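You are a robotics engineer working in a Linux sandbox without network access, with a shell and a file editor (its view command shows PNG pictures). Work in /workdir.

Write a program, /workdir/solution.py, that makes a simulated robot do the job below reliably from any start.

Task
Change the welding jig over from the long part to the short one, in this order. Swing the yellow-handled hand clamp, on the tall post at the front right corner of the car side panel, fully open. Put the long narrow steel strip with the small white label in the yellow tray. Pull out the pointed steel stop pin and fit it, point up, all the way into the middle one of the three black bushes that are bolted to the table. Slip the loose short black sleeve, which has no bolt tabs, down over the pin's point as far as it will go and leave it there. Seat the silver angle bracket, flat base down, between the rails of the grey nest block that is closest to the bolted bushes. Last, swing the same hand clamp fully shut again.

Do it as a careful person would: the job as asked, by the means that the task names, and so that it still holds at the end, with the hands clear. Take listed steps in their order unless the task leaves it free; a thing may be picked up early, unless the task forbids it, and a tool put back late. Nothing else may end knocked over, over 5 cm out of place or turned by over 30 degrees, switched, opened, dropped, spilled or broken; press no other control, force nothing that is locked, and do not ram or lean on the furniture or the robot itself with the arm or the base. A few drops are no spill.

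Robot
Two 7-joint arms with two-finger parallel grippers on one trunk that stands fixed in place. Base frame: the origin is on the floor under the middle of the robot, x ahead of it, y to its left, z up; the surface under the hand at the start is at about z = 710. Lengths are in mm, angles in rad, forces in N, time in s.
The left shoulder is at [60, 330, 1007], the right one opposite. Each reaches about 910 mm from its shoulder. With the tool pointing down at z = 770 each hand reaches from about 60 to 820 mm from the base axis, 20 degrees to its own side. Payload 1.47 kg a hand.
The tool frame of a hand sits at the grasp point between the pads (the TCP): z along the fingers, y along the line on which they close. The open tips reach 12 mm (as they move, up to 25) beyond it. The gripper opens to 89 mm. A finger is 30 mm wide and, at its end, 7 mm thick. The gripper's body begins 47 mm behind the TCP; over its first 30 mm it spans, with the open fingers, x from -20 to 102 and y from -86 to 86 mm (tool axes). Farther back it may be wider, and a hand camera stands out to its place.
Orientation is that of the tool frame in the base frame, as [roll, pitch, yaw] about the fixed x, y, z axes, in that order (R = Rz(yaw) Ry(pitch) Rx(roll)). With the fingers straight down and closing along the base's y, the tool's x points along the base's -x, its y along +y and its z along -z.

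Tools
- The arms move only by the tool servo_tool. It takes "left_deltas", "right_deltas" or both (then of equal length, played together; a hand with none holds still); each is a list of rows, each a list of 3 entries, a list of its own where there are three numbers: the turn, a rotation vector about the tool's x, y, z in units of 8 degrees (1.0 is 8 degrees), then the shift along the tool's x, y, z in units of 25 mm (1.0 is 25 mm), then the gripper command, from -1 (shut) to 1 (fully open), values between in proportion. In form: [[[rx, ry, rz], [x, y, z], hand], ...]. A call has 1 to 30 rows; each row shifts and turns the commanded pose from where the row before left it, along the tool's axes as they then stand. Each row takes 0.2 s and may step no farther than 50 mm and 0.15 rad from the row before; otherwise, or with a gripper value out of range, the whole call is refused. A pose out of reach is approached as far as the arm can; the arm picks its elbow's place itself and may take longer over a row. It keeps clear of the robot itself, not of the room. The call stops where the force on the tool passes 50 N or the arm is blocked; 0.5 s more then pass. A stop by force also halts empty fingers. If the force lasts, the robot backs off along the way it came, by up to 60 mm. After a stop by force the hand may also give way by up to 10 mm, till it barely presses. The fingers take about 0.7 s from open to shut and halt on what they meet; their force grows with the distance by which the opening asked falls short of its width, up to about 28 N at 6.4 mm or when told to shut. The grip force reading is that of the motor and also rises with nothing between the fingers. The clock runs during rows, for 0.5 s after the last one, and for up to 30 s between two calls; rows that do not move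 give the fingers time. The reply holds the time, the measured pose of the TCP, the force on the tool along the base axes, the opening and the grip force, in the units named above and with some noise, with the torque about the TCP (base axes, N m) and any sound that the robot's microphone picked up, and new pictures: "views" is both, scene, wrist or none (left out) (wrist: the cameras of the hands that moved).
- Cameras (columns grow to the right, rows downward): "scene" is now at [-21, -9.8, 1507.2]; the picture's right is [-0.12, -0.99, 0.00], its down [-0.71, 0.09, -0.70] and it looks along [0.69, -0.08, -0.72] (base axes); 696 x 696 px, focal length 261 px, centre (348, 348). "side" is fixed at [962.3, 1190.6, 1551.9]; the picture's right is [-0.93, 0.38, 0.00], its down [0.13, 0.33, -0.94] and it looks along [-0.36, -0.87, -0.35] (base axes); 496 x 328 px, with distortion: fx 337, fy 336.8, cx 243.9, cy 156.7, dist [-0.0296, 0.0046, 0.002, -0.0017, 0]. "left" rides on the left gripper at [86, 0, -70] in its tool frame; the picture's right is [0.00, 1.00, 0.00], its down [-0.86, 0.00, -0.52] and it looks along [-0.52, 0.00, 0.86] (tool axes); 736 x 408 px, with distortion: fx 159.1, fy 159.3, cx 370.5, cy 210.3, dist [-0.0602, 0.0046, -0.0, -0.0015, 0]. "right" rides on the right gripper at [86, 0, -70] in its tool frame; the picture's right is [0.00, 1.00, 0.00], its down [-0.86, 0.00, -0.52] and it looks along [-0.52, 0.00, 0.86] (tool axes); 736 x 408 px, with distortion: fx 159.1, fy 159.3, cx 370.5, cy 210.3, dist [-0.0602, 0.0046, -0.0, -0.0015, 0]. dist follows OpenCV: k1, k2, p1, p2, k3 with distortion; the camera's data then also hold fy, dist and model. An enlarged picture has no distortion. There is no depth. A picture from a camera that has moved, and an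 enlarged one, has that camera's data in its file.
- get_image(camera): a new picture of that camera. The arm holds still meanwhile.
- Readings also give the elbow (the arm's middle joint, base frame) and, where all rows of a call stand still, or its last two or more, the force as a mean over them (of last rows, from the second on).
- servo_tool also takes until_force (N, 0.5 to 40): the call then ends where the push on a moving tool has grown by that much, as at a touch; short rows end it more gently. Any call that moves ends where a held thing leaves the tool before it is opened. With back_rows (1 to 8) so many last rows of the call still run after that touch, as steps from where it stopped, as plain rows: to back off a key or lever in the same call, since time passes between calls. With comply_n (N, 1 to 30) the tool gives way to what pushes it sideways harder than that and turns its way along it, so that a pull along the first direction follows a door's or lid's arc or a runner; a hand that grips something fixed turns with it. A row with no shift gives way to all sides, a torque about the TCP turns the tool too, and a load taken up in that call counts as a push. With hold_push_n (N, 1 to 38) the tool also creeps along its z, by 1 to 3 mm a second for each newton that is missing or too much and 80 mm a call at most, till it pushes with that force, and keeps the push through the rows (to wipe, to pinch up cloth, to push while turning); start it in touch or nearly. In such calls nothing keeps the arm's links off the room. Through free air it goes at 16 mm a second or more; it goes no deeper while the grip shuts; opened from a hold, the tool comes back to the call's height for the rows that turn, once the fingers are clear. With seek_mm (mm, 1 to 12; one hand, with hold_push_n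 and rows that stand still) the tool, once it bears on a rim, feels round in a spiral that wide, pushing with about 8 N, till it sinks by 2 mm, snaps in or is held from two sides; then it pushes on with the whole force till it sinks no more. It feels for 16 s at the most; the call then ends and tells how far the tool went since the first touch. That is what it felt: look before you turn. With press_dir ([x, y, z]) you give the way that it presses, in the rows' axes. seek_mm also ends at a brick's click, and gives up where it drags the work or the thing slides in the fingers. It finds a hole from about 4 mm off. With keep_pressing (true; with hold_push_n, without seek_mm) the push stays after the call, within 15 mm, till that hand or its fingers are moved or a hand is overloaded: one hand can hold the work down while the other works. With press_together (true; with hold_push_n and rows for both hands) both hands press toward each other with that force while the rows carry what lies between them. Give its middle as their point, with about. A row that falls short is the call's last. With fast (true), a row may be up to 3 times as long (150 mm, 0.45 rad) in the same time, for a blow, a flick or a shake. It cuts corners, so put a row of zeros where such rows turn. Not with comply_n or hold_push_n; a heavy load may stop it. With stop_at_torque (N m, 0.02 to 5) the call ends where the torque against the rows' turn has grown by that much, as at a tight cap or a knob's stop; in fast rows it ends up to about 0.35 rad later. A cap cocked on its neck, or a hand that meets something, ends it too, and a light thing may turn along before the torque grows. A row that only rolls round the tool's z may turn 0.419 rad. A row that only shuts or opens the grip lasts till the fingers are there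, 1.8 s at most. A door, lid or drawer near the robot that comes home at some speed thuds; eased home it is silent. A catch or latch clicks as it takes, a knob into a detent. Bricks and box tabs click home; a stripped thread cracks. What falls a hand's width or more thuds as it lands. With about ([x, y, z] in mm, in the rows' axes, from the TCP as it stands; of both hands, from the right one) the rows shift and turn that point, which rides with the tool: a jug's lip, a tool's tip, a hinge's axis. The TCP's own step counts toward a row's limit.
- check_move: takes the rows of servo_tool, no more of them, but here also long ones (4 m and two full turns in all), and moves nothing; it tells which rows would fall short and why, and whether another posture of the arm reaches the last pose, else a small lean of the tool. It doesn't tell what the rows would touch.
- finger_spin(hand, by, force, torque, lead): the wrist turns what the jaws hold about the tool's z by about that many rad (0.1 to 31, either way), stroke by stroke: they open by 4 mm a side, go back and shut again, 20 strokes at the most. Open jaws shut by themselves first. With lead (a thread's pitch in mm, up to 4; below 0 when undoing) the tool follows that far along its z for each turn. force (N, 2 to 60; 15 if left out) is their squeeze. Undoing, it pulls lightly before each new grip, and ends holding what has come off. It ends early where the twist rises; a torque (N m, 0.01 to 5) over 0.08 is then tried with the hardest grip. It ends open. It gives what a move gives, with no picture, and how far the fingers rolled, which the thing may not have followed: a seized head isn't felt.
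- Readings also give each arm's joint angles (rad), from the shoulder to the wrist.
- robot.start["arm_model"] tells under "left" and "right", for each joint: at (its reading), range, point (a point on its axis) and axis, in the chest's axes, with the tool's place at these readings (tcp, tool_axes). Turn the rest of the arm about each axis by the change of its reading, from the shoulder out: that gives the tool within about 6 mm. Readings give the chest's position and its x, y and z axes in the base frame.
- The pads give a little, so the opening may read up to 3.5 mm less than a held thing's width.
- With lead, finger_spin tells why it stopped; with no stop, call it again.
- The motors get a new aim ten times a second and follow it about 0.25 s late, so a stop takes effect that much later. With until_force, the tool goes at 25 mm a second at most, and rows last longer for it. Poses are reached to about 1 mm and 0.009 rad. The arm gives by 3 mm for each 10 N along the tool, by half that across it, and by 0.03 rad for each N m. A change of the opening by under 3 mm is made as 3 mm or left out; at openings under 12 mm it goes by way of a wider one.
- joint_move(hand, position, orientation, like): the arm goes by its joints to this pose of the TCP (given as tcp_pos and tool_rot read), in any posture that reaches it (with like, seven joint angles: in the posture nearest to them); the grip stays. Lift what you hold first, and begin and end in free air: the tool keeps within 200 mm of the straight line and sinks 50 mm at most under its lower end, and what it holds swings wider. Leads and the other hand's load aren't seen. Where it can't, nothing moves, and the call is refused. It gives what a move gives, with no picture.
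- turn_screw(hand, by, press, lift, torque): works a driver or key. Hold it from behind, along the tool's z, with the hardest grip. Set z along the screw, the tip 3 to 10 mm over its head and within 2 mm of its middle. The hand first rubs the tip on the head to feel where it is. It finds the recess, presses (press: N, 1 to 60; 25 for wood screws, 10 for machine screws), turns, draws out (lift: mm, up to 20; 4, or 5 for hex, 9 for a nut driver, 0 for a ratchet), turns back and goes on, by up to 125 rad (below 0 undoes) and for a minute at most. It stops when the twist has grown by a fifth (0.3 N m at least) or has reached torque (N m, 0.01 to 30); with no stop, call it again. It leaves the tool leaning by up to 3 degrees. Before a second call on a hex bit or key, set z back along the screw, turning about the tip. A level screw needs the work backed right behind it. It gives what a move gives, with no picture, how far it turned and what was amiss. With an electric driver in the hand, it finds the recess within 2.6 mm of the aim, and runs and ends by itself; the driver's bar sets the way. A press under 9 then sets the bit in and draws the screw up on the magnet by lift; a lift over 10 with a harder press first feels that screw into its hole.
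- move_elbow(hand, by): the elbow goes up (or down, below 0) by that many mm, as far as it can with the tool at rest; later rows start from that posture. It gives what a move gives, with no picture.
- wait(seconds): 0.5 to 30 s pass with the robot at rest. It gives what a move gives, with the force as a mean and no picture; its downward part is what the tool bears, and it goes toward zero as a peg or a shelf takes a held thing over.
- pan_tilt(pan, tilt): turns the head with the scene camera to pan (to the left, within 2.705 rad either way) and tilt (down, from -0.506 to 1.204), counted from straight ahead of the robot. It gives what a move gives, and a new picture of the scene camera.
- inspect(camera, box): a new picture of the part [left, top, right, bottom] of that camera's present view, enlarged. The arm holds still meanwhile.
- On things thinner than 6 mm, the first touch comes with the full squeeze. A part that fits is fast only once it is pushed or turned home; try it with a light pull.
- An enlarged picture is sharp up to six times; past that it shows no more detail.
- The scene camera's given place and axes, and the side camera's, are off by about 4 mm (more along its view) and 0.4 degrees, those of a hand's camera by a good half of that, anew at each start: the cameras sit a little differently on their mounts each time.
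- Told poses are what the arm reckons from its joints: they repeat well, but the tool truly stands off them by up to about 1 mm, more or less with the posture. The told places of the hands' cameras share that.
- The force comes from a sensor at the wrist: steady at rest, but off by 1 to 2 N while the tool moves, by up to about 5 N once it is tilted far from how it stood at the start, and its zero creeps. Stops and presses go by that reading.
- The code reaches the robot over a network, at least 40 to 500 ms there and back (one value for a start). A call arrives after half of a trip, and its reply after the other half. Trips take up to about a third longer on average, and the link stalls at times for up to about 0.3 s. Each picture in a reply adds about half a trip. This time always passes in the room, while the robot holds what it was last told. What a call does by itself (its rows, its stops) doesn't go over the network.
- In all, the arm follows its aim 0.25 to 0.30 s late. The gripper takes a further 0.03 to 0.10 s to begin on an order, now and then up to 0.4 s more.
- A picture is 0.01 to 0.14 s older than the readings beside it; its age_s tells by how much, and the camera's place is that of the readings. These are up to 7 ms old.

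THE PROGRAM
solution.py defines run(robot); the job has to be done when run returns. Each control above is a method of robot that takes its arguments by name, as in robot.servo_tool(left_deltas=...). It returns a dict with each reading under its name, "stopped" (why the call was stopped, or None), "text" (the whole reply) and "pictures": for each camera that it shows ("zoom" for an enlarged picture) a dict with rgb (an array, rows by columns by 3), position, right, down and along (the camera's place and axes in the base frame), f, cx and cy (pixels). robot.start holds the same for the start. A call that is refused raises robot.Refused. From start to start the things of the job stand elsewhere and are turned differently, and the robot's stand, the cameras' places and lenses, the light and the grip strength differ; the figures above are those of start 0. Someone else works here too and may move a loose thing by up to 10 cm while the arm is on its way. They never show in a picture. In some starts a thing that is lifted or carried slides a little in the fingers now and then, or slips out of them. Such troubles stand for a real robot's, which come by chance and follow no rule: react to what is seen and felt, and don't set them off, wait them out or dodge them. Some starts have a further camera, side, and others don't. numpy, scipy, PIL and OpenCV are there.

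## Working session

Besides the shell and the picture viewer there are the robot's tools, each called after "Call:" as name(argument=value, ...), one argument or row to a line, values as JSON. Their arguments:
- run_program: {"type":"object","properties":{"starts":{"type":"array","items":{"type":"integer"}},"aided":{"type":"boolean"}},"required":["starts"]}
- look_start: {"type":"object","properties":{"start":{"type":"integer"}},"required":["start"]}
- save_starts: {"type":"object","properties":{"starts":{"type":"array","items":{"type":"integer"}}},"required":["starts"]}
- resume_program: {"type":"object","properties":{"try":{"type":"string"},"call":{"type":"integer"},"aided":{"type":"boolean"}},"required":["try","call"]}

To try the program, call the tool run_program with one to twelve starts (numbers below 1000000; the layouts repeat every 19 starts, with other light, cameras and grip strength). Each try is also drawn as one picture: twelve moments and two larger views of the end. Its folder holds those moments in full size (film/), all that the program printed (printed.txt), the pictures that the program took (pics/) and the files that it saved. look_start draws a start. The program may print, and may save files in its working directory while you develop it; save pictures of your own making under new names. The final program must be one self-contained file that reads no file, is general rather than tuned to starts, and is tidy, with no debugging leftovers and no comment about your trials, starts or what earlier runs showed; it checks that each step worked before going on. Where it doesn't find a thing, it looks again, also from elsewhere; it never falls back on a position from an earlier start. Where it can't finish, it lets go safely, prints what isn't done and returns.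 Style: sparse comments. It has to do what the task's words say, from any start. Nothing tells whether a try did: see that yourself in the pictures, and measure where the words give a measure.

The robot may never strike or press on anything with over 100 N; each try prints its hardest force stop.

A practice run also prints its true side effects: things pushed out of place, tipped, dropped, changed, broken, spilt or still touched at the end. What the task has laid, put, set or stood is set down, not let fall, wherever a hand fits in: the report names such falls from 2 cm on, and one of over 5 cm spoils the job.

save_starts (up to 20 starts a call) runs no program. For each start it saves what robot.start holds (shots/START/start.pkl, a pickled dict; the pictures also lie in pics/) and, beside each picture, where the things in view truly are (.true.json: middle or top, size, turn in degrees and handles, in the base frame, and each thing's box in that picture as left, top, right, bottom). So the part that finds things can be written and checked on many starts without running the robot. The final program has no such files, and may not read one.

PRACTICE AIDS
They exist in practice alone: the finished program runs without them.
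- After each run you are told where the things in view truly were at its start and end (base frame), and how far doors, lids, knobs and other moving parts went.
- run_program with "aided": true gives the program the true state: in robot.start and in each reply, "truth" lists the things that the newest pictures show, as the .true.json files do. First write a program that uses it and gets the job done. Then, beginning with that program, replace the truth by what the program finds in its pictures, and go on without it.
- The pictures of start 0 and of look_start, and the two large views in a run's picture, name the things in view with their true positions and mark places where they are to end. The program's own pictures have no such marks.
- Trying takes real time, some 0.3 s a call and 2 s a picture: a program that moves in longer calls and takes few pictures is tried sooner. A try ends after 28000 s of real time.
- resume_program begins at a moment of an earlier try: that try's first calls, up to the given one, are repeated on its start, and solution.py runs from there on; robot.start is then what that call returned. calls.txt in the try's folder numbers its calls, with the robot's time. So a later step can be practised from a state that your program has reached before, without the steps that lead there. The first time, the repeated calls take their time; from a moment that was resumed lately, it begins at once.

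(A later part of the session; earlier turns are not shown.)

```bash
cd /workdir && cat src/30*.py src/40*.py
```

```text
# ---------------------------------------------------------------- pictures

GREY, BLACK, YELLOW = range(3)


class View:
    """A picture with its camera. Blinds (right before it) and scenery are (shape, pose) pairs that hide things."""

    def __init__(self, picture, camera=None, blinds=()):
        self.rgb = np.ascontiguousarray(picture["rgb"])
        axes = np.column_stack([picture["right"], picture["down"], picture["along"]])
        self.camera = camera or Pose(picture["position"], turn(rotvec(axes)))
        self.focal = np.array([picture["f"], picture.get("fy", picture["f"])])
        self.centre = np.array([picture["cx"], picture["cy"]]) - 0.5
        self.distortion = picture.get("dist")
        self.size = np.array(self.rgb.shape[1::-1])
        self.blinds, self.scenery = list(blinds), []
        self.maps = {}

    def project(self, points):
        c = self.camera.local(points)
        xy = c[..., :2] / np.maximum(c[..., 2:], 1e-3)
        if self.distortion is not None:
            k1, k2, p1, p2, k3 = self.distortion
            r2 = np.minimum(np.sum(xy * xy, -1, keepdims=True), 12)
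            p = np.array([p2, p1])
            xy = xy * (1 + r2 * (k1 + r2 * (k2 + r2 * k3)) + 2 * (xy @ p)[..., None]) + r2 * p
        return xy * self.focal + self.centre

    def ray(self, pixel):
        return unit(self.camera.R @ np.r_[(pixel - self.centre) / self.focal, 1])

    def covers(self, pixels, border=2):
        return np.all((pixels > border) & (pixels < self.size - 1 - border), axis=-1)

    def clear(self, points):
        free = self.covers(self.project(points))
        for hiding, margin in (self.blinds, 0.6), (self.scenery, -1.0):
            for shape, pose in hiding:
                free &= ~shape.hides(pose.local(points), pose.local(self.camera.p), margin)
        return free

    def box(self, point, radius):
        """The part of the picture that holds a ball around point."""
        pixels = self.project(point + ring(radius, 12) @ (self.camera.R @ align(self.camera.local(point)).T).T)
        low, high = np.clip(pixels.min(0), 0, self.size - 40), np.clip(pixels.max(0), 40, self.size)
        return [int(v) for v in (*low, *np.maximum(high, low + 40))]

    def scale(self, point):
        """Pixels to the millimetre at point."""
        return self.focal[0] / max(self.camera.local(point)[2], 20)

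    def gradients(self):
        """Colour gradients in units of what grain and the table's mottling give."""
        if "gradients" not in self.maps:
            image = cv2.GaussianBlur(self.rgb.astype(np.float32), (0, 0), 1)
            gx, gy = (cv2.Sobel(image, -1, *d, scale=1 / 8) for d in ((1, 0), (0, 1)))
            grain = np.median(np.sqrt(np.sum(gx * gx + gy * gy, 2)))
            floor = 1.5 * grain + 0.012 * cv2.blur(image.mean(2), (7, 7)) + 0.3
            self.maps["gradients"] = gx / floor[..., None], gy / floor[..., None]
        return self.maps["gradients"]

    def responses(self, width):
        """For eight directions of its normal, how surely (of 255) an edge passes through a window that wide."""
        if "edges" not in self.maps:
            gx, gy = self.gradients()
            xx, xy, yy = (np.einsum("ijk,ijk->ij", a, b) for a, b in ((gx, gx), (gx, gy), (gy, gy)))
            across = [np.sqrt(np.abs(c * c * xx + 2 * c * s * xy + s * s * yy)) for c, s, _ in ring(1, 16)[:8].tolist()]
            layers = (np.clip((across[i] - 2 * across[i - 4]) / 1.5 - 0.4, 0, 1) * 255 for i in range(8))
            self.maps["edges"] = [cv2.blur(layer.astype(np.uint8), (3, 3)) for layer in layers]
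        if width not in self.maps:
            window = np.ones((width, width), np.uint8)
            self.maps[width] = np.array([cv2.blur(cv2.dilate(e, window), window.shape) for e in self.maps["edges"]])
        return self.maps[width]

    def silhouette(self, things):
        mask = np.zeros(self.rgb.shape[:2], np.uint8)
        for shape, pose in things:
            for hull in shape.hulls:
                cv2.fillConvexPoly(mask, cv2.convexHull(np.clip(self.project(pose.at(hull)), -9e3, 9e3).astype(np.int32)), 1)
        return mask

    def unblinded(self):
        return np.pad(1 - self.silhouette(self.blinds)[2:-2, 2:-2], 2)

    def clutter(self, shape, pose):
        """How much of a shape's plain faces the picture fills with edges."""
        faces, margin = self.silhouette([(shape, pose)]) * self.unblinded(), int(2.2 * self.scale(pose.p)) + 2
        for pixel in self.edges(shape, pose)[1]:
            cv2.circle(faces, np.rint(pixel).astype(int), margin, 0, -1)
        return float(self.responses(1)[:, faces > 0].max(0, initial=0).sum() / 255 / (faces.sum() + 20))

    def tones(self, points):
        """Whether the picture is grey, black or yellow at the points."""
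        if "tones" not in self.maps:
            r, g, b = cv2.GaussianBlur(self.rgb, (0, 0), 1).astype(np.float32).transpose(2, 0, 1)
            black = np.maximum(np.maximum(r, g), b) < 0.36 * np.percentile(g, 75)
            yellow = (r - b > 0.35 * r + 8) & (g > 0.45 * r)
            self.maps["tones"] = np.select([yellow, black], [YELLOW, BLACK], GREY).astype(np.uint8)
        u, v = np.moveaxis(np.clip(self.project(points), 0, self.size - 1).astype(int), -1, 0)
        return self.maps["tones"][v, u]

    def edges(self, shape, pose):
        points, tangents = shape.edges(pose.local(self.camera.p))
        points, tangents = pose.at(points), tangents @ pose.R.T
        free = self.clear(points)
        points, tangents = points[free], tangents[free]
        pixels = self.project(points)
        along = unit(self.project(points + 0.1 * tangents) - pixels)
        return points, pixels, along[:, ::-1] * [1, -1]

    def shown(self, shape, pose):
        """The share of a shape's edges that nothing else hides."""
        return float(self.clear(pose.at(shape.edges(pose.local(self.camera.p))[0])).mean())

    def offsets(self, pixels, normals, reach):
        """The distance along each normal to the likeliest edge, and how sure that edge is."""
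        steps = np.arange(-np.ceil(reach) - 1, np.ceil(reach) + 1.1, 0.5)
        grid = pixels[:, None] + steps[:, None] * normals[:, None]
        gx, gy = (sample(g, grid) for g in self.gradients())
        nx, ny = normals.T[:, :, None, None]
        across, along = (np.linalg.norm(g, axis=2) for g in (nx * gx + ny * gy, nx * gy - ny * gx))
        before, middle, after = across[:, :-2], across[:, 1:-1], across[:, 2:]
        peak = (middle >= before) & (middle > after) & (middle > 1.5 * along[:, 1:-1])
        sure = np.clip(middle - 0.7, 0, 1) * peak
        best = np.argmax(sure * middle ** 0.3 * np.exp(-(steps[1:-1] / reach) ** 2), 1)
        a, b, c, sure = (v[np.arange(len(best)), best] for v in (before, middle, after, sure))
        return steps[1:-1][best] + np.clip(0.25 * (a - c) / (a - 2 * b + c - 1e-6), -0.5, 0.5), sure


def sample(image, grid):
    return cv2.remap(image, grid.astype(np.float32), None, cv2.INTER_LINEAR, borderMode=cv2.BORDER_REPLICATE)


def refine(views, shape, pose, spread, axes=np.eye(3), reach=3.0, prior=None):
    """Pulls a shape onto the edges in the views. Spread bounds three shifts (mm) and turns (degrees) along axes.

    Gives the pose and the share of its edges that were found.
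    """
    prior = prior or pose
    spread = np.maximum(np.r_[spread[:3], rad(spread[3:])], 1e-6)
    support = 0.0
    for band in np.r_[np.geomspace(reach, 0.6, 6), 0.6, 0.6]:
        rows = [np.diag(1 / spread)]
        misses = [np.r_[(prior.p - pose.p) @ axes, rotvec(prior.R @ pose.R.T) @ axes] / spread]
        found = []
        for view in views:
            points, pixels, normals = view.edges(shape, pose)
            if len(points) < 8:
                continue
            width = max(band * view.scale(pose.p), 1.6)
            offsets, sure = view.offsets(pixels, normals, width)
            moves = list(axes.T) + [np.cross(a, points - pose.p) for a in axes.T]
            slopes = np.column_stack([np.sum((view.project(points + 1e-3 * m) - pixels) * normals, 1) for m in moves])
            weight = np.sqrt(sure / (1 + (2.5 * offsets / width) ** 2)) / (0.7 * width)
            rows.append(1e3 * slopes * weight[:, None])
            misses.append(offsets * weight)
            found.append(sure * (np.abs(offsets) < width))
        if not found:
            return pose, 0.0
        step = np.linalg.lstsq(np.vstack(rows) * spread, np.concatenate(misses), rcond=None)[0] * spread
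        pose = Pose(pose.p + axes @ step[:3], turn(axes @ step[3:]) @ pose.R)
        support = float(np.concatenate(found).mean())
    return pose, support


def search(view, shape, starts, shifts, step, count=1):
    """Tries each start pose at each shift, step mm apart; gives the few distinct ones that match the edges best."""
    middle = shifts.mean(0)
    layers = view.responses(int(np.clip(step * view.scale(starts[0].p + middle), 1, 21)) | 1)
    unblinded, found = view.unblinded(), []
    for start in starts:
        points, tangents = shape.edges((start + middle).local(view.camera.p))
        thin = slice(None, None, len(points) // 150 + 1)
        points, tangents = start.at(points[thin]), tangents[thin] @ start.R.T
        along = view.project(points + middle + 0.1 * tangents) - view.project(points + middle)
        layer = np.rint(np.arctan2(-along[:, 0], along[:, 1]) * 8 / np.pi).astype(int) % 8
        u, v = np.moveaxis(np.clip(view.project(points + shifts[:, None]) + 0.5, 0, view.size - 1).astype(int), -1, 0)
        shown = unblinded[v, u]
        scores = np.sum(layers[layer, v, u] * shown, 1) / 255 / (0.7 * shown.sum(1) + 0.3 * len(points) + 1)
        found += [(scores[i], start + shifts[i]) for i in np.argsort(-scores)[:count]]
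    return distinct(found, 3 * step, count)


def distinct(found, apart, count):
    """The best of some (score, pose) pairs, leaving out near repeats."""
    best = []
    for score, pose in sorted(found, key=lambda f: -f[0]):
        if len(best) < count and all(length(pose.p - b.p) > apart or np.trace(pose.R @ b.R.T) < 2.75 for _, b in best):
            best.append((score, pose))
    return best


def fit(view, shape, pose, spread, step, axes=np.eye(3)):
    """Homes in on a shape that lies within about twice step of pose; spread and result are as for refine."""
    prior, radius = pose, np.linalg.norm(shape.corners(), axis=1).max()
    while step > max(0.7, 1.5 / view.scale(pose.p)):
        shifts = grid(*(np.arange(-2, 3) * step if s >= step else [0] for s in spread[:3])) @ axes.T
        turns = grid(*([0, -step / radius, step / radius] if rad(s) * radius >= step else [0] for s in spread[3:]))
        pose = search(view, shape, [pose.turned(axes @ t, pose.p) for t in turns], shifts, step)[0][1]
        step *= 0.55
    return refine([view], shape, pose, spread, axes, 2 * step, prior)
# ---------------------------------------------------------------- arms

class Trouble(Exception):
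    """Something did not go as planned; the step may be tried again."""


def tool_axes(heading, tilt=(0, 0, 0)):
    """Fingers down with the camera toward heading, then tilted by a rotation vector."""
    return turn(tilt) @ turn(heading * Z) @ np.diag([1.0, -1.0, -1.0])


def leaning(heading, lean):
    """As tool_axes, with the fingers swung toward heading."""
    return tool_axes(heading, lean * np.array([np.sin(heading), -np.cos(heading), 0]))


class Arm:
    def __init__(self, robot, side):
        self.robot, self.side, start = robot, side, robot.start
        self.shoulder = np.add(start["chest position"], start["arm_model"][side]["point"][0])
        self.read(start)
        self.aim, self.width = self.pose, OPEN
        self.load, self.grasp, self.slipped = None, None, False
        self.lens = start["pictures"][side]
        self.mount = self.pose.inverse() @ View(self.lens).camera
        self.outward = np.sign(self.shoulder[1])
        self.home = Pose(self.shoulder + [290, self.outward * 290, 0], tool_axes(self.outward * rad(125)))

    def read(self, reply):
        axes = Rotation.from_euler("xyz", reply[self.side + "_tool_rot"]).as_matrix()
        self.pose = Pose(reply[self.side + "_tcp_pos"], axes)
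        self.opening = reply[self.side + "_opening"]
        self.force = np.array(reply[self.side + "_wrist_force"])
        self.reply = reply

    def rows(self, poses):
        steps = [a.inverse() @ b for a, b in zip([self.aim, *poses], poses)]
        rows = [[list(rotvec(s.R) / rad(8)), list(s.p / 25), 2 * self.width / OPEN - 1] for s in steps]
        return {self.side + "_deltas": rows}

    def play(self, poses, **options):
        """Runs through the poses; gives the reason if it was stopped."""
        for first in range(0, len(poses), 30):
            part = poses[first:first + 30]
            reply = self.robot.servo_tool(**self.rows(part), **options)
            self.read(reply)
            self.aim = self.pose if reply["stopped"] else part[-1]
            if reply["stopped"]:
                self.slipped |= "left the tool" in reply["stopped"]
                return reply["stopped"]
        return None

    def split(self, pose):
        """A pose as position, tilt and a heading within half a turn of the way the arm points."""
        level = align(-pose.R[:, 2])
        bearing = azimuth(pose.p - self.shoulder)
        heading = bearing + (azimuth(level @ pose.R[:, 0]) - bearing + np.pi) % (2 * np.pi) - np.pi
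        return np.r_[pose.p, -rotvec(level), heading]

    def line(self, start, goal, step=45):
        a, b = self.split(start), self.split(goal)
        turning = length(b[3:6] - a[3:6]) + abs(b[6] - a[6])
        count = int(max(length(b[:3] - a[:3]) / step, turning / 0.14)) + 1
        return [Pose(s[:3], tool_axes(s[6], s[3:6])) for s in np.linspace(a, b, count + 1)[1:]]

    def move(self, *goals, step=45):
        """Goes through free air, and makes sure of having arrived."""
        poses = [p for a, b in zip([self.aim, *goals], goals) for p in self.line(a, b, step)]
        stopped = self.play(poses + poses[-1:])
        if not stopped and not self.near(goals[-1], 1.5):
            self.aim = self.pose
            stopped = self.play(self.line(self.aim, goals[-1], step) + poses[-1:])
        if stopped or not self.near(goals[-1], 4):
            self.aim = self.pose
            raise Trouble(f"the {self.side} hand did not get there ({stopped or 'out of reach'})")

    def near(self, goal, tolerance):
        return length(goal.p - self.pose.p) < tolerance and length(rotvec(goal.R @ self.pose.R.T)) < tolerance / 100

    def settle(self, goal, tolerance):
        """Makes up for the play in the joints."""
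        self.move(goal)
        for _ in range(5):
            if length((goal.p - self.pose.p)[:2]) < tolerance:
                break
            self.play([self.aim + np.clip(0.7 * (goal.p - self.pose.p), -1, 1)] * 2)

    def feel(self, goal, force, step):
        """Goes straight toward goal; tells whether something was met."""
        return bool(self.play(self.line(self.aim, goal, step), until_force=force))

    def grip(self, width):
        self.width = width
        self.play([self.aim])

    def holding(self, width):
        return max(width - 5, 1.2) < self.opening < width + 5

    def loaded(self):
        return self.load is not None and not self.slipped and self.holding(self.grasp.width)

    def reaches(self, poses):
        return "fall short" not in self.robot.check_move(**self.rows(poses))["text"]

    def strain(self, tools):
        """How awkward tool poses over the table are; endless where they are out of reach."""
        along, wrist = tools.R[..., 2], tools.p - 247 * tools.R[..., 2] - self.shoulder
        out = unit(wrist - np.sum(wrist * along, -1, keepdims=True) * along)
        span = np.linalg.norm(wrist - 76 * out, axis=-1)
        bearing = unit((tools.p - self.shoulder) * [1, 1, 0])
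        twist = np.arccos(np.clip(np.sum(tools.R[..., 0] * out, -1), -1, 1))
        lean, inward = np.arccos(np.clip(-along[..., 2], -1, 1)), np.maximum(-np.sum(along * bearing, -1), 0)
        cost = 3 * ((span - 400) / 210) ** 6 + (twist / rad(100)) ** 2 + lean / rad(18) + 6 * inward
        return np.where((np.abs(span - 400) < 212) & (twist < rad(150)) & (lean < rad(100)), cost, np.inf)

    def jump(self, goal, posture):
        """Goes by the joints, into a posture like the one given for the right arm."""
        like = np.where(np.arange(7) % 2, 1, -self.outward) * posture
        angles = Rotation.from_matrix(goal.R).as_euler("xyz")
        for _ in range(4):
            try:
                self.read(self.robot.joint_move(hand=self.side, position=list(goal.p), orientation=list(angles), like=list(like)))
                break
            except self.robot.Refused:
                way = self.line(self.pose, goal)
                self.play(way[:len(way) // 3 + 1])
                self.aim = self.pose
        self.aim = self.pose
        if not self.near(goal, 10):
            raise Trouble(f"the {self.side} hand found no way")

    def unwind(self):
        self.jump(self.home, [-0.8, 0.1, 0, 2.2, 0, 0.9, 0.6])

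    def look(self, point, radius):
        camera = self.pose @ self.mount
        reply = self.robot.inspect(camera=self.side, box=View(self.lens, camera).box(point, radius))
        return View(reply["pictures"]["zoom"], camera, [(fingers(self.opening), self.pose)])

    def calibrate(self):
        """Finds how the camera really sits, from the outline of the open fingers."""
        view = self.look(self.pose.p, 40)
        view.blinds = []
        seen, support = refine([view], finger_edges(), self.pose, [3, 3, 3, 0.4, 0.4, 0.4], self.pose.R, reach=4)
        self.mount = seen.inverse() @ view.camera
        return support > 0.6
```

```bash
cd /workdir && cat src/35*.py src/50*.py
```

```text
# ---------------------------------------------------------------- the things of the job

FLIP = Pose(30 * Z, turn(np.pi * Y))


class Grasp:
    """The tool's pose in a part's axes, the width between the pads, and how much it is disliked."""

    def __init__(self, tool, width, cost=0.0):
        self.tool, self.width, self.cost = tool, width, cost
        self.gap = min(width + 22, OPEN)

    def squared(self, tool):
        """The grasp as it turns out from that tool pose, once the pads have centred and lined up the part."""
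        closing = self.tool.R[:, 1]
        centred = tool.p + closing * ((self.tool.p - tool.p) @ closing)
        return Grasp(Pose(centred, align(tool.R[:, 1], closing) @ tool.R), self.width)


def grasps(frames, width, tips, cost=0.0):
    """Grasps that close along each frame's y; tips are (lean in degrees, x, z) of the fingertips, and mirrored."""
    found = []
    for lean, x, z in sorted({(side * lean, side * x, z) for lean, x, z in tips for side in (-1, 1)}):
        along = np.array([np.sin(rad(lean)), 0, -np.cos(rad(lean))])
        for closing in Y, -Y:
            tool = Pose([x, 0, z] - finger_reach(width) * along, np.c_[np.cross(closing, along), closing, along])
            found += [Grasp(frame @ tool, width, cost) for frame in frames]
    return found


def spins(count, span=2 * np.pi):
    return [Pose(R=turn(span * i / count * Z)) for i in range(count)]


class Thing:
    """Marks are points that show in its tone; downs are the ways in which it can lie, the usual one first."""

    def __init__(self, name, shape, tone, marks, downs=(-Z,), yaws=30, holds=(), lathed=False):
        self.name, self.shape, self.tone, self.marks = name, shape, tone, np.array(marks, float)
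        self.yaws, self.grasps, self.lathed = yaws, list(holds), lathed
        self.corners = shape.corners()
        self.low, self.high = self.corners.min(0), self.corners.max(0)
        self.centre, self.radius = (self.low + self.high) / 2, length(self.high - self.low) / 2
        self.rests = [self.resting(align(-unit(down))) for down in downs]
        self.pose, self.rough, self.doubts = None, True, []

    def resting(self, R):
        return Pose(np.r_[-(R @ self.centre)[:2], -(self.corners @ R[2]).min()], R)

    def middle(self):
        return self.pose.at(self.centre)

    def levelled(self):
        """Its pose with a slight tilt taken out."""
        up = min((self.pose.R @ rest.R[2] for rest in self.rests), key=lambda up: angle(up, Z))
        pose = self.pose.turned(rotvec(align(up)), self.middle()) if angle(up, Z) < rad(3) else self.pose
        return pose if self.grasps else pose + (TABLE - self.low[2] - pose.p[2]) * Z

    def toned(self, view, marks):
        return np.mean(view.tones(marks) == self.tone, axis=-1)

    def trust(self, view, pose, support):
        """The support, lowered where much is hidden or where a loose part's faces are not plain."""
        clutter = view.clutter(self.shape, pose) if self.grasps else 0
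        return support * min(0.6 + view.shown(self.shape, pose) / 2, 1) - clutter / 2

    def match(self, view, guess, spread, step, axes=np.eye(3)):
        """As fit, but a lathed thing keeps its turn about its own axis."""
        pose, support = fit(view, self.shape, guess, spread, step, axes)
        if self.lathed:
            pose = Pose(pose.p, align(guess.R[:, 2], pose.R[:, 2]) @ guess.R)
        return pose, support

    def hunt(self, view, rest, spots, tilt=1, step=6, count=8):
        """Tries it lying one way at the spots, turned every way; gives (trust, pose) pairs."""
        spots = spots[view.covers(view.project(spots), 8)]
        spots = spots[self.toned(view, rest.at(self.marks) + spots[:, None]) > 0.3]
        if not len(spots):
            return []
        starts = [spin @ rest for spin in spins(1 if self.lathed and abs(rest.R[2, 2]) > 0.9 else self.yaws)]
        cells = np.floor(spots[:, :2] / (0.35 * length(view.camera.p - spots.mean(0))))
        rough = [f for cell in np.unique(cells, axis=0)
                 for f in search(view, self.shape, starts, spots[(cells == cell).all(1)], step, count)]
        spread = [9, 9, max(1, tilt / 2), tilt, tilt, 9]
        fits = [self.match(view, pose, spread, step / 1.5) for _, pose in distinct(rough, 3 * step, count)]
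        return [(self.trust(view, pose, support) - 0.12 * sum(length(pose.p - p) < 25 for p in self.doubts), pose)
                for pose, support in fits if support > 0.5 and self.toned(view, pose.at(self.marks)) >= 0.6]


def make_strip():
    tab = Pose([48.6, 0, 0], turn(np.pi / 2 * Z))
    holds = grasps([tab], 2.8, [(0, 0, 6.5), (10, 1.5, 9), (20, 3, 11.5), (30, 4, 14), (75, 6, 21), (90, 9, 21.5)])
    holds += grasps([Pose([25, 0, 0])], 32, [(180, 0, 9), (165, 2, 7)], cost=3)
    marks = grid([-30, 0, 30], [-8, 8], [1.5])
    return Thing("strip", strip_shape(), GREY, marks, [-Z, Y, -Y, [-21, 0, 100]], holds=holds)


def make_pin():
    tips = [(0, 0, 39), (10, 2, 41), (20, 3.5, 44), (30, -4.5, 42), (45, -2.3, 46), (70, 3, 55), (90, 8, 54)]
    return Thing("pin", pin_shape(), BLACK, ring(11, 10) + 33 * Z, [-Z, [1, 0, 0.14], [1, 0, -0.165]],
                 holds=grasps(spins(12, np.pi), 18, tips), lathed=True)


def make_sleeve():
    tips = [(0, 0, 9), (10, 2, 10.5), (20, 3.5, 12), (30, 3, 11), (45, 5, 14), (90, 12, 15)]
    frames = [spin @ end for spin in spins(12, np.pi) for end in (Pose(), FLIP)]
    return Thing("sleeve", sleeve_shape(), BLACK, np.vstack([ring(15, 6) + z * Z for z in (5, 25)]), [-Z, X],
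                 holds=grasps(frames, 41, tips), lathed=True)


def make_bracket():
    holds = grasps([Pose([0, 23.2, 0])], 2.9, [(0, 0, 15), (10, 1.5, 17.5), (20, 3, 20), (45, 5, 26), (60, 5, 28)])
    ends = [(lean, 2 * np.sin(rad(lean)), -2 * np.cos(rad(lean))) for lean in range(0, 181, 15)]
    holds += grasps([Pose([0, 8, 14], turn(np.pi / 2 * Z))], 80, ends, cost=6)
    marks = grid([-25, 0, 25], [-12, 16], [3])
    return Thing("bracket", bracket_shape(), GREY, marks, [-Z, Y, X, -X, [0, -33, 47]], holds=holds)


def make_tray():
    return Thing("tray", tray_shape(), YELLOW, grid([-45, 0, 45], [-70, 0, 70], [10]), yaws=45)


def make_bush():
    return Thing("bush", bush_shape(), BLACK, grid([-31, -23, 23, 31], [-7, 7], [4]), yaws=17)


def make_nest():
    return Thing("nest", nest_shape(), GREY, grid([-30, 0, 30], [-20, 20], [0]), yaws=36)


class Clamp(Thing):
    def __init__(self):
        super().__init__("clamp", clamp_shape(), YELLOW, grid([0], [-6, 6], [108, 140, 175]))

    def level(self):
        """The frame at the pivot with z up and x toward the panel."""
        return Pose(self.pose.p, turn(azimuth(np.cross(self.pose.R[:, 1], Z)) * Z))

    def lean(self):
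        x, _, z = self.pose.R[:, 2] @ self.level().R
        return float(np.arctan2(x, z))

    def hold(self, lean, style):
        """The tool's pose with the handle at that lean, which pivots between the pads as it swings."""
        radius, shut, opened = style
        tip = shut + (opened - shut) * (HANDLE_LEAN - lean) / HANDLE_SWING
        return self.level() @ Pose(turn(lean * Y) @ Z * radius, leaning(0, rad(tip)))

    def follow(self, point):
        """Notes that the handle now passes through point."""
        x, _, z = self.level().local(point)
        self.pose = self.level() @ Pose(R=turn(np.arctan2(x, z) * Y))

    def spot(self, view, places):
        """Tries it shut, with its pivot at the places; gives (support, pose) pairs."""
        shut = Pose(R=turn(HANDLE_LEAN * Y))
        for mark in shut.at(self.marks):
            places = places[view.tones(places + mark) == YELLOW]
        places = places[view.covers(view.project(places), 8)]
        places = places[self.toned(view, shut.at(grid([0], [0], [0, 50, 85])) + places[:, None]) == 0]
        if not len(places):
            return []
        starts = [Pose(R=turn(yaw * Z)) @ shut for yaw in rad([-20, -10, 0, 10, 20])]
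        rough = search(view, self.shape, starts, places, 6, 12)
        return [fit(view, self.shape, pose, [30, 10, 15, 1, 2, 9], 5)[::-1] for _, pose in rough]


class Place:
    """Where a part is to go: (pose, cost) goals in the target's axes, and from what height it is guided in.

    It has to be aimed within play, and is there once it lies in box with its z within tilt degrees of the target's.
    """

    def __init__(self, target, goals, entry, play=3, box=None, tilt=180):
        self.target, self.goals, self.entry, self.play, self.box, self.tilt = target, goals, entry, play, box, tilt

    def frame(self):
        return self.target.pose if self.target else Pose()

    def holds(self, part, pose, margin=0.0):
        local = self.frame().inverse() @ pose
        corners = local.at(part.corners)
        inside = np.all(corners > np.add(self.box[0], margin)) and np.all(corners < np.subtract(self.box[1], margin))
        return bool(inside) and angle(local.R[:, 2], Z) <= rad(self.tilt)


def in_tray(strip, tray):
    place = Place(tray, [], 34, 3, ([-70, -101, -14], [70, 101, 52]))
    for i, rest in enumerate(strip.rests):
        for spot in grid([-25, 0, 25], [-50, 0, 50], [3.5]):
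            goals = [Pose(spot) @ spin @ rest for spin in spins(12)]
            place.goals += [(g, 3 * (i > 0) + length(spot) / 80) for g in goals if place.holds(strip, tray.pose @ g, 13)]
    return place


def in_bush(bush):
    return Place(bush, [(spin, 0) for spin in spins(24)], 30, 0.5, ([-18, -18, -4], [18, 18, 83.5]), 6)


def on_pin(bush):
    goals = [(Pose(SLEEVE_SEAT * Z) @ spin @ end, 0) for spin in spins(12) for end in (Pose(), FLIP)]
    return Place(bush, goals, 15, 0.7, ([-25, -25, 32], [25, 25, 100]))


def in_nest(nest):
    return Place(nest, [(spin, 0) for spin in spins(2)], 12, 0.35, ([-44, -29, -4], [44, 29, 39.5]), 3.5)
# ---------------------------------------------------------------- what is known, and planning

HOVER = 75


def backed(tool, distance):
    return tool + tool.R[:, 2] * -distance


def body_points(opening, load=None, grasp=None):
    """Points on the hand and on what it holds, in the tool's axes."""
    held = [grasp.tool.local(np.vstack([load.corners, load.shape.points[::4]]))] if load else []
    return np.vstack([*hand_points(opening), *held])


class Jig:
    def __init__(self):
        self.clamp, self.tray, self.bushes, self.nests = Clamp(), make_tray(), [], []
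        self.strip, self.pin, self.sleeve, self.bracket = make_strip(), make_pin(), make_sleeve(), make_bracket()
        self.post = Thing("post", post_shape(), GREY, [Z])

    def fixed(self):
        return self.bushes + self.nests

    def known(self, *but):
        things = [self.clamp, self.tray, self.strip, self.pin, self.sleeve, self.bracket, *self.fixed()]
        return [thing for thing in things if thing.pose and thing not in but]

    def room(self, points, *but):
        """How far the points are from the table and from all known things."""
        room = points[:, 2].min() - TABLE
        for thing in self.known(*but) + [self.post] * bool(self.post.pose):
            local = thing.pose.local(points)
            local = local[np.all((local > thing.low - 60) & (local < thing.high + 60), axis=1)]
            if len(local):
                room = min(room, thing.shape.distance(local).min())
        return room

    def floors(self, thing, spots):
        """Sorts spots by what a thing would lie on there; gives (spots, how far it may be tilted) pairs."""
        groups, spots = [], spots.copy()
        for under, height, tilt in [(nest, 6, 12) for nest in self.nests] + [(self.tray, 3.5, 1)]:
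            if under.pose and under is not thing:
                inside = np.all(np.abs(under.pose.local(spots)[:, :2]) < under.high[:2], axis=1)
                groups.append((spots[inside] * [1, 1, 0] + under.pose.at(height * Z)[2] * Z, tilt))
                spots = spots[~inside]
        return groups + [(spots, 1)]

    def seats(self, thing):
        """Where it may sit other than on a floor."""
        if thing is self.sleeve and self.pin.pose:
            return [self.pin.pose @ Pose(SLEEVE_SEAT * Z)]
        return [bush.pose for bush in self.bushes if thing is self.pin]

    def table(self, step):
        """The spots of the table that lie before the post and within the arms' reach."""
        far = self.clamp.pose.p[0] - 40 if self.clamp.pose else 800
        return grid(np.arange(150, far, step), np.arange(-650, 850, step), [TABLE])

    def free_spots(self, part, near, count):
        spots = self.table(35)
        spots = spots[(spots[:, 0] > spots[:, 0].max() - 360) & (spots[:, 0] < spots[:, 0].max() - 170)]
        around = np.vstack([ring(r, 16) + 12 * Z for r in np.linspace(0, part.radius + 45, 6)])
        free = [spot for spot in spots if self.room(spot + around, part) > 11]
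        return sorted(free, key=lambda spot: length(spot - near))[:count]

    def tightness(self, part, pose, grasp):
        """A cost for the lack of room around a hand that takes or leaves the part at pose."""
        tool, (blades, body) = pose @ grasp.tool, hand_points(grasp.gap)
        blades = np.vstack([blades, hand_points(grasp.width + 8)[0], blades - 35 * Z, blades - HOVER * Z])
        room = min(self.room(tool.at(blades), part), self.room(tool.at(np.vstack([body, body - HOVER * Z])), part) - 6)
        if room < 1.5 or part.shape.distance(grasp.tool.at(body)).min() < 4:
            return np.inf
        return 0.5 * max(8 - room, 0)

    def plan(self, arms, part, start, place, holds):
        """The cheapest (cost, arm, grasp, goal) that takes the part from start (None if it is held) to a place."""
        if not place.goals:
            return None
        tools, frame = Pose([g.tool.p for g in holds], [g.tool.R for g in holds]), place.frame()
        costs = np.array([[arm.strain(frame @ goal @ tools) + cost for goal, cost in place.goals] for arm in arms])
        costs += [g.cost for g in holds]
        if start:
            costs += np.array([arm.strain(start @ tools) for arm in arms])[:, None]
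        best, taking, tried = (np.inf,), {}, 0
        for a, k, g in zip(*np.unravel_index(np.argsort(costs, axis=None), costs.shape)):
            if costs[a, k, g] >= best[0] or tried > 300:
                break
            if g not in taking:
                taking[g] = self.tightness(part, start, holds[g]) if start else 0
            cost, goal = costs[a, k, g] + taking[g], place.goals[k][0]
            if cost < best[0]:
                cost, tried = cost + self.tightness(part, frame @ goal, holds[g]), tried + 1
                best = (cost, arms[a], holds[g], goal) if cost < best[0] else best
        return best if best[0] < np.inf else None

    def on_table(self, part, near, count):
        goals = [(Pose(spot) @ spin @ rest, 2 * (i > 0)) for spot in self.free_spots(part, near, count)
                 for i, rest in enumerate(part.rests) for spin in spins(8)]
        return Place(None, goals, 12)

    def relay(self, arms, part, place):
        """Free places on the table from which the part can go on to its own."""
        stop = self.on_table(part, np.array([420, 0, TABLE]), 1)
        onward = [(goal, self.plan(arms, part, goal, place, part.grasps)) for goal, _ in stop.goals]
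        stop.goals = [(goal, plan[0]) for goal, plan in onward if plan]
        return stop

    def route(self, arm, goal):
        """Poses that take the hand up, over everything known, and down to goal."""
        points, routes = body_points(arm.opening, arm.load, arm.grasp), []
        for height in (52, 70, 100, 140) if arm.load else (95, 140):
            a, b = (pose + max(TABLE + height - pose.at(points)[:, 2].min(), 0) * Z for pose in (arm.aim, goal))
            straight = arm.line(a, b, 20)
            for swerve in 0, -60, 60, -130:
                middle = straight[len(straight) // 2] + swerve * X
                poses = arm.line(a, middle, 20) + arm.line(middle, b, 20)
                room = min(self.room(pose.at(points), arm.load) for pose in poses)
                awkward = sum(np.isinf(arm.strain(pose)) for pose in poses)
                routes.append((min(room, 15) - 3 * awkward, [a, middle, b, goal]))
                if routes[-1][0] == 15:
                    return routes[-1][1]
        return max(routes, key=lambda route: route[0])[1]
```

```bash
cd /workdir && cat src/60*.py
```

```text
# ---------------------------------------------------------------- seeing

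SEEN, SURE = 0.52, 0.62


class Eyes:
    def __init__(self, robot, jig):
        self.robot, self.jig = robot, jig
        self.head, self.tilt, self.bias = None, None, np.zeros(3)

    def zoom(self, point, radius, tilt=0.8):
        """An enlarged picture from the head."""
        if tilt != self.tilt:
            self.head, self.tilt = View(self.robot.pan_tilt(pan=0, tilt=tilt)["pictures"]["scene"]), tilt
        view = View(self.robot.inspect(camera="scene", box=self.head.box(np.array(point, float), radius))["pictures"]["zoom"])
        view.camera += self.bias
        return view

    def tiles(self, close=False):
        if close:
            return [self.zoom(p, 190, 0.95) for p in grid([280, 560], np.arange(-480, 700, 230), [TABLE])]
        return [self.zoom(p, 280) for p in grid([480], [-300, 100, 500], [TABLE])]

    def stage(self, view, *but):
        view.scenery = [(thing.shape, thing.pose) for thing in self.jig.known(*but)]
        return view

    def candidates(self, thing, views, rests):
        """The likely poses of a thing in the views, best first, apart from each other and from known things."""
        jig, found, kept = self.jig, [], []
        for view in views:
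            for spots, tilt in jig.floors(thing, jig.table(6)):
                for rest in rests:
                    found += thing.hunt(self.stage(view, thing), rest, spots, tilt)
            view.maps.clear()
        taken = [other.middle()[:2] for other in jig.known(thing, jig.tray, *jig.nests)]
        for trust, pose in sorted(found, key=lambda f: -f[0]):
            middle = pose.at(thing.centre)[:2]
            apart = all(length(middle - p) > 22 for p in taken) and jig.room(pose.at(thing.shape.points), thing) > -6
            if trust > SEEN and apart:
                kept.append(pose)
                taken.append(middle)
        return kept

    def fixtures(self, make, views, count):
        things = []
        for pose in self.candidates(make(), views, make().rests)[:count]:
            things.append(make())
            things[-1].pose = pose
        return things

    def spot_clamp(self, view):
        places = grid(np.arange(500, 1000, 25), np.arange(-600, 600, 6), np.arange(1000, 1350, 6))
        support, pose = max(self.jig.clamp.spot(view, places), key=lambda f: f[0], default=(0, None))
        if support > SURE:
            self.jig.clamp.pose = pose
            self.jig.post.pose = self.jig.clamp.level()
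        return support > SURE

    def spot(self, thing, views, rests):
        thing.pose, thing.rough = None, True
        for seat in self.jig.seats(thing):
            for view in views:
                pose, support = thing.match(self.stage(view), seat, [9, 9, 1, 1, 1, 0], 2 if self.jig.bushes[0].rough else 5)
                if support > SURE and view.shown(thing.shape, pose) > 0.5 and thing.toned(view, pose.at(thing.marks)) >= 0.6:
                    thing.pose = pose
                    return True
        thing.pose = next(iter(self.candidates(thing, views, rests)), None)
        return thing.pose is not None

    def sight(self, arm, thing, view=None):
        """Places a thing anew from the hand's camera; tells whether it is about where it was thought to be."""
        reach = 20 if thing.rough else 8
        view = self.stage(view or arm.look(thing.middle(), thing.radius + reach), thing)
        rise, tilt = (2, 2) if thing.grasps else (0.3, 0.01)
        pose, support = thing.match(view, thing.levelled(), [reach, reach, rise, tilt, tilt, 8], reach / 3)
        if support < 0.8 and thing.grasps:
            tilted, better = thing.match(view, thing.pose, [reach, reach, 10, 20, 20, 20], reach / 3)
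            pose, support = (tilted, better) if better > support + 0.05 else (pose, support)
        if (thing.trust(view, pose, support) if thing.rough and thing.grasps else support) < SEEN:
            return False
        if thing.rough and thing in self.jig.fixed():
            shift = (pose.p - thing.pose.p) * [1, 1, 0]
            self.bias += shift
            for other in self.jig.known(thing, self.jig.clamp):
                other.pose += shift * other.rough
        thing.pose, thing.rough = pose, False
        return True

    def in_hand(self, arm, view):
        """Sees how the load sits between the fingers."""
        part, grasp = arm.load, arm.grasp
        part.pose = arm.pose @ grasp.tool.inverse()
        self.stage(view, part)
        pose, support = part.match(view, part.pose, [3, 1, 3, 0.15, 0.6, 0.05], 1.5, arm.pose.R)
        for spread, step in ([6, 1.5, 6, 0.3, 8, 0.1], 2.5), ([15, 1.5, 15, 4, 25, 4], 5):
            slid, better = part.match(view, part.pose, spread, step, arm.pose.R)
            pose, support = (slid, better) if better > support + 0.04 else (pose, support)
        if support > 0.45:
            part.pose, arm.grasp = pose, Grasp(pose.inverse() @ arm.pose, grasp.width)


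# ---------------------------------------------------------------- the job

class Job:
    def __init__(self, robot):
        self.jig, self.arms = Jig(), [Arm(robot, "left"), Arm(robot, "right")]
        self.eyes = Eyes(robot, self.jig)
        self.bush = self.nest = None

    def travel(self, arm, goal):
        for other in self.arms:
            if other is not arm:
                self.park(other)
        arm.move(*[goal] if arm.near(goal, 30) else self.jig.route(arm, goal))

    def park(self, arm):
        if not arm.near(arm.home, 10):
            try:
                arm.move(*self.jig.route(arm, arm.home))
            except Trouble:
                arm.unwind()

    def nearest(self, point):
        return min(self.arms, key=lambda arm: length(arm.shoulder - point))

    def viewpoints(self, arm=None):
        """Ever more thorough sets of pictures of the table: from the head, then from the hands."""
        for other in self.arms:
            self.park(other)
        yield self.eyes.tiles()
        yield self.eyes.tiles(close=True)
        for spot in grid([330, 500], [-350, -120, 120, 350], [TABLE]):
            scout = self.nearest(spot)
            self.travel(scout, Pose(spot + 170 * Z, leaning(azimuth(spot - scout.shoulder), rad(10))))
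            yield [scout.look(spot, 220)]

    def find(self, thing):
        for views in self.viewpoints():
            if self.eyes.spot(thing, views, thing.rests):
                return
        thing.doubts.clear()
        raise Trouble(f"the {thing.name} is not to be seen")

    def survey(self):
        jig, eyes = self.jig, self.eyes
        for arm in self.arms:
            arm.unwind()
            if not arm.calibrate():
                arm.move(Pose(arm.home.p + 60 * X, tool_axes(0)))
                arm.calibrate()
        if not any(eyes.spot_clamp(eyes.zoom([760, y, 1230], radius, tilt))
                   for tilt, radius in ((0.8, 280), (0.35, 220)) for y in (-100, -400, 200)):
            raise Trouble("the hand clamp is not to be seen")
        views = []
        for more in self.viewpoints():
            views += more
            jig.bushes, jig.nests = [], []
            jig.bushes, jig.nests = eyes.fixtures(make_bush, views, 3), eyes.fixtures(make_nest, views, 2)
            if len(jig.bushes) == 3 and len(jig.nests) == 2:
                break
        if len(jig.bushes) < 3 or not jig.nests:
            raise Trouble("the bushes and nests are not all to be seen")
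        self.bush = min(jig.bushes, key=lambda a: sum(length(a.pose.p - b.pose.p) for b in jig.bushes))
        self.nest = min(jig.nests, key=lambda a: min(length(a.pose.p - b.pose.p) for b in jig.bushes))
        for thing in jig.tray, jig.pin, jig.sleeve, jig.strip, jig.bracket:
            eyes.spot(thing, views, thing.rests[:1])

    # ------------------------------------------------------------ the hand clamp

    def sight_clamp(self, views):
        clamp = self.jig.clamp
        level = clamp.level().R
        if clamp.rough:
            spread = [20, 20, 20, 1, 4, 4]
            pose, _ = fit(views[0], clamp.shape, clamp.pose, spread, 6, level)
        else:
            spread = [2, 2, 2, 0.3, 30, 0.3]
            swung = [clamp.level() @ Pose(R=turn(lean * Y)) for lean in rad(np.arange(-62, 26, 1))]
            pose = search(views[0], handle_shape(), swung, grid([0], [-2, 0, 2], [-2, 0, 2]), 2.5)[0][1]
        pose, support = refine(views, clamp.shape, pose, spread, level, 5)
        if support < 0.45:
            raise Trouble("the hand clamp is not where it was expected")
        clamp.pose, clamp.rough = pose, False
        self.jig.post.pose = clamp.level()

    def handle_grasp(self, arm, lean):
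        """A way to hold the handle that the arm can keep up over the whole swing."""
        clamp = self.jig.clamp
        for style in (145, 88, 112), (155, 85, 105), (135, 92, 122), (120, 105, 140):
            arc = [clamp.hold(a, style) for a in np.linspace(clamp.lean(), lean, 6)]
            if arm.reaches([backed(arc[0], 100), backed(arc[0], -8), *arc, backed(arc[-1], 100)]):
                return style
        raise Trouble("the hand clamp is out of reach")

    def pull_handle(self, arm, lean, way, style):
        """Swings the handle that is held; tells whether it was felt to reach its end."""
        clamp = self.jig.clamp

        def arc(first, last, step):
            return [clamp.hold(a, style) for a in np.linspace(first, last, int(abs(last - first) / rad(step)) + 2)[1:]]

        nearly = lean - way * min(way * (lean - clamp.lean()), rad(4))
        stopped = arm.play(arc(clamp.lean(), nearly, 2))
        stopped = stopped or arm.play(arc(nearly, lean + way * rad(11), 0.7), until_force=13)
        clamp.follow(arm.pose.p)
        return bool(stopped) or way * (clamp.lean() - lean) > rad(3)

    def swing(self, shut):
        clamp = self.jig.clamp
        arm = self.nearest(clamp.pose.p)
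        lean, way = (HANDLE_LEAN, 1) if shut else (HANDLE_LEAN - HANDLE_SWING, -1)
        stage = clamp.level() @ Pose([-200, arm.outward * 100, 200], leaning(0, rad(95)))
        for other in self.arms:
            self.park(other)
        arm.grip(OPEN)
        arm.unwind()
        arm.jump(stage, [-1.5, -0.8, 1.6, 1.9, 0.9, -0.4, -0.2])
        try:
            views = []
            if clamp.rough:
                middle = clamp.pose.at(90 * Z)
                arm.move(backed(Pose(middle, clamp.level().R @ leaning(-arm.outward * rad(30), rad(75))), 170))
                views.append(arm.look(middle, 150))
                self.sight_clamp(views)
                arm.move(stage)
            style = self.handle_grasp(arm, lean)
            arm.move(backed(clamp.hold(clamp.lean(), style), 100))
            self.sight_clamp([arm.look(clamp.pose.at(90 * Z), 140), *views])
            tool = clamp.hold(clamp.lean(), style)
            arm.move(backed(tool, 60))
            if arm.feel(tool, 8, 15):
                raise Trouble("the hand met something before the handle")
            arm.grip(0)
            if not arm.holding(27.4):
                raise Trouble("the fingers missed the handle")
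            stopped = self.pull_handle(arm, lean, way, style)
        finally:
            arm.aim = arm.pose
            arm.grip(OPEN)
            arm.move(backed(arm.aim, 100))
            view = arm.look(clamp.pose.at(90 * Z), 140)
            arm.move(stage)
            arm.unwind()
        self.sight_clamp([view])
        return stopped and way * (lean - clamp.lean()) < rad(3)

    # ------------------------------------------------------------ the parts

    def approach(self, part, place):
        """Brings a hand over the part and makes sure of it; gives the place it can be taken to and the plan."""
        jig = self.jig
        for _ in range(6):
            if not part.pose:
                self.find(part)
            stop, plan = place, jig.plan(self.arms, part, part.pose, place, part.grasps)
            if not plan:
                stop = jig.relay(self.arms, part, place)
                plan = jig.plan(self.arms, part, part.pose, stop, part.grasps)
            if not plan and not part.rough:
                part.pose = None
                raise Trouble(f"there is no room to take the {part.name}")
            arm, grasp = plan[1:3] if plan else (self.nearest(part.pose.p), None)
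            hover = backed(part.pose @ grasp.tool, HOVER) if plan else self.vantage(arm, part)
            arm.width = grasp.gap if plan else OPEN
            self.travel(arm, hover)
            before = part.middle()
            for fixture in jig.fixed():
                if fixture.rough and length((fixture.pose.p - before)[:2]) < 60:
                    self.eyes.sight(arm, fixture)
            if not self.eyes.sight(arm, part):
                part.doubts.append(part.pose.p)
                self.eyes.spot(part, [arm.look(before, 190)], part.rests[:1])
            elif plan and length(part.middle() - before) < 4 and jig.tightness(part, part.pose, grasp) < np.inf:
                return stop, plan
        raise Trouble(f"the {part.name} cannot be made out")

    def vantage(self, arm, thing):
        middle = thing.middle()
        return backed(Pose(middle, leaning(azimuth(middle - arm.shoulder), rad(12))), 125)

    def pick(self, arm, part, grasp):
        tool = part.pose @ grasp.tool
        arm.move(backed(tool, 45))
        blocked = arm.feel(backed(tool, 10), 5, 12) or arm.feel(tool, 5, 4)
        if blocked and length(arm.pose.p - tool.p) > 3:
            raise Trouble(f"the hand met something beside the {part.name}")
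        arm.grip(0)
        if not arm.holding(grasp.width) or part.tone == GREY and not self.eyes.sight(arm, part):
            raise Trouble(f"the fingers missed the {part.name}")
        arm.load, arm.grasp, arm.slipped = part, grasp.squared(part.pose.inverse() @ arm.pose), False
        if arm.feel(arm.aim + 36 * Z, 20, 8):
            raise Trouble(f"the {part.name} did not come along")

    def aim_load(self, arm, place):
        """Sees the load and its target in one picture; tells whether the target is there."""
        part, target = arm.load, place.target
        if not arm.loaded():
            raise Trouble(f"the {part.name} has left the fingers")
        part.pose = arm.pose @ arm.grasp.tool.inverse()
        things = [part, target] if target else [part]
        middle = np.mean([thing.middle() for thing in things], axis=0)
        view = arm.look(middle, max(length(t.middle() - middle) + t.radius + 15 * t.rough for t in things))
        self.eyes.in_hand(arm, view)
        return not target or self.eyes.sight(arm, target, view) or target in self.jig.fixed()

    def carry(self, arm, place, goal):
        """Brings the load over its place, also if that has moved; gives the goal that it is over."""
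        part = arm.load
        for _ in range(4):
            self.travel(arm, place.frame() @ goal @ arm.grasp.tool + (place.entry + 18) * Z)
            before = place.frame().p
            if not self.aim_load(arm, place):
                if not self.eyes.spot(place.target, [arm.look(before, 260)], place.target.rests):
                    self.find(place.target)
            elif length(place.frame().p - before) < 25 and self.jig.tightness(part, place.frame() @ goal, arm.grasp) < np.inf:
                return goal
            plan = self.jig.plan([arm], part, None, place, [arm.grasp])
            if not plan:
                break
            goal = plan[3]
        raise Trouble(f"the {part.name} cannot be put down as it is held")

    def lower(self, arm, place, goal):
        """Feels the load down into its place, trying round about if it lands on a rim."""
        part, loose = arm.load, place.target is self.jig.tray
        for offset in [0 * Z, 0 * Z, *ring(0.8, 4), *ring(1.5, 6, 0.5)]:
            goal = self.carry(arm, place, goal)
            arm.move(place.frame() @ goal @ arm.grasp.tool + (place.entry + 7) * Z)
            if not self.aim_load(arm, place):
                continue
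            tool = place.frame() @ goal @ arm.grasp.tool + offset
            arm.settle(tool + (place.entry + 2) * Z, place.play)
            arm.feel(arm.aim + -(place.entry + 35) * Z, 8, 2.4)
            if not arm.loaded():
                raise Trouble(f"the {part.name} has left the fingers")
            if arm.pose.p[2] - tool.p[2] < place.entry / 3 and (not loose or self.aim_load(arm, place)):
                return
            arm.move(Pose(arm.pose.p * [1, 1, 0] + (tool.p[2] + place.entry + 7) * Z, arm.pose.R))
        raise Trouble(f"the {part.name} does not go in")

    def release(self, arm):
        part, gap = arm.load, arm.grasp.gap
        part.pose, arm.load = arm.pose @ arm.grasp.tool.inverse(), None
        arm.aim = arm.pose
        arm.grip(gap)
        arm.move(backed(arm.aim, 25), step=12)
        arm.move(backed(arm.aim, HOVER - 25))
        if not self.eyes.sight(arm, part):
            part.pose = None

    def recover(self, arm, part):
        """Frees the hand: what it still holds is set down, and it is drawn back."""
        arm.aim = arm.pose
        if arm.loaded():
            plan = self.jig.plan([arm], part, None, self.jig.on_table(part, arm.pose.p, 2), [arm.grasp])
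            with suppress(Trouble):
                if plan:
                    self.travel(arm, plan[3] @ arm.grasp.tool + 20 * Z)
        if arm.loaded():
            arm.feel(arm.aim + (TABLE - arm.aim.p[2]) * Z, 5, 4)
            return self.release(arm)
        part.pose = arm.load = None
        if arm.width == 0:
            arm.grip(min(arm.opening + 22, OPEN))
        if arm.pose.p[2] < TABLE + 130:
            arm.move(backed(arm.aim, 50))

    def transfer(self, part, make_place, target):
        if not target.pose:
            self.find(target)
        place = make_place()
        stop, (_, arm, grasp, goal) = self.approach(part, place)
        if not place.holds(part, part.pose):
            try:
                self.pick(arm, part, grasp)
                self.lower(arm, stop, goal)
                self.release(arm)
            except Exception:
                self.recover(arm, part)
                raise
        return part.pose and place.holds(part, part.pose)

    def steps(self):
        jig = self.jig
        return [
            ("open the hand clamp", lambda: self.swing(shut=False)),
            ("put the strip in the tray", lambda: self.transfer(jig.strip, lambda: in_tray(jig.strip, jig.tray), jig.tray)),
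            ("fit the pin into the middle bush", lambda: self.transfer(jig.pin, lambda: in_bush(self.bush), self.bush)),
            ("slip the sleeve over the pin", lambda: self.transfer(jig.sleeve, lambda: on_pin(self.bush), self.bush)),
            ("seat the bracket in the nest", lambda: self.transfer(jig.bracket, lambda: in_nest(self.nest), self.nest)),
            ("shut the hand clamp", lambda: self.swing(shut=True)),
        ]


def persist(robot, action, attempts):
    for _ in range(attempts):
        try:
            if action():
                return True
        except (Trouble, robot.Refused) as trouble:
            print("Trouble:", trouble)
    return False


def run(robot):
    job = Job(robot)
    steps = job.steps()
    if persist(robot, lambda: job.survey() or True, 2):
        while steps and persist(robot, steps[0][1], 6):
            print("Done:", steps.pop(0)[0])
    for arm in job.arms:
        persist(robot, lambda: job.park(arm) or True, 2)
    for name, _ in steps:
        print("Not done:", name)
```

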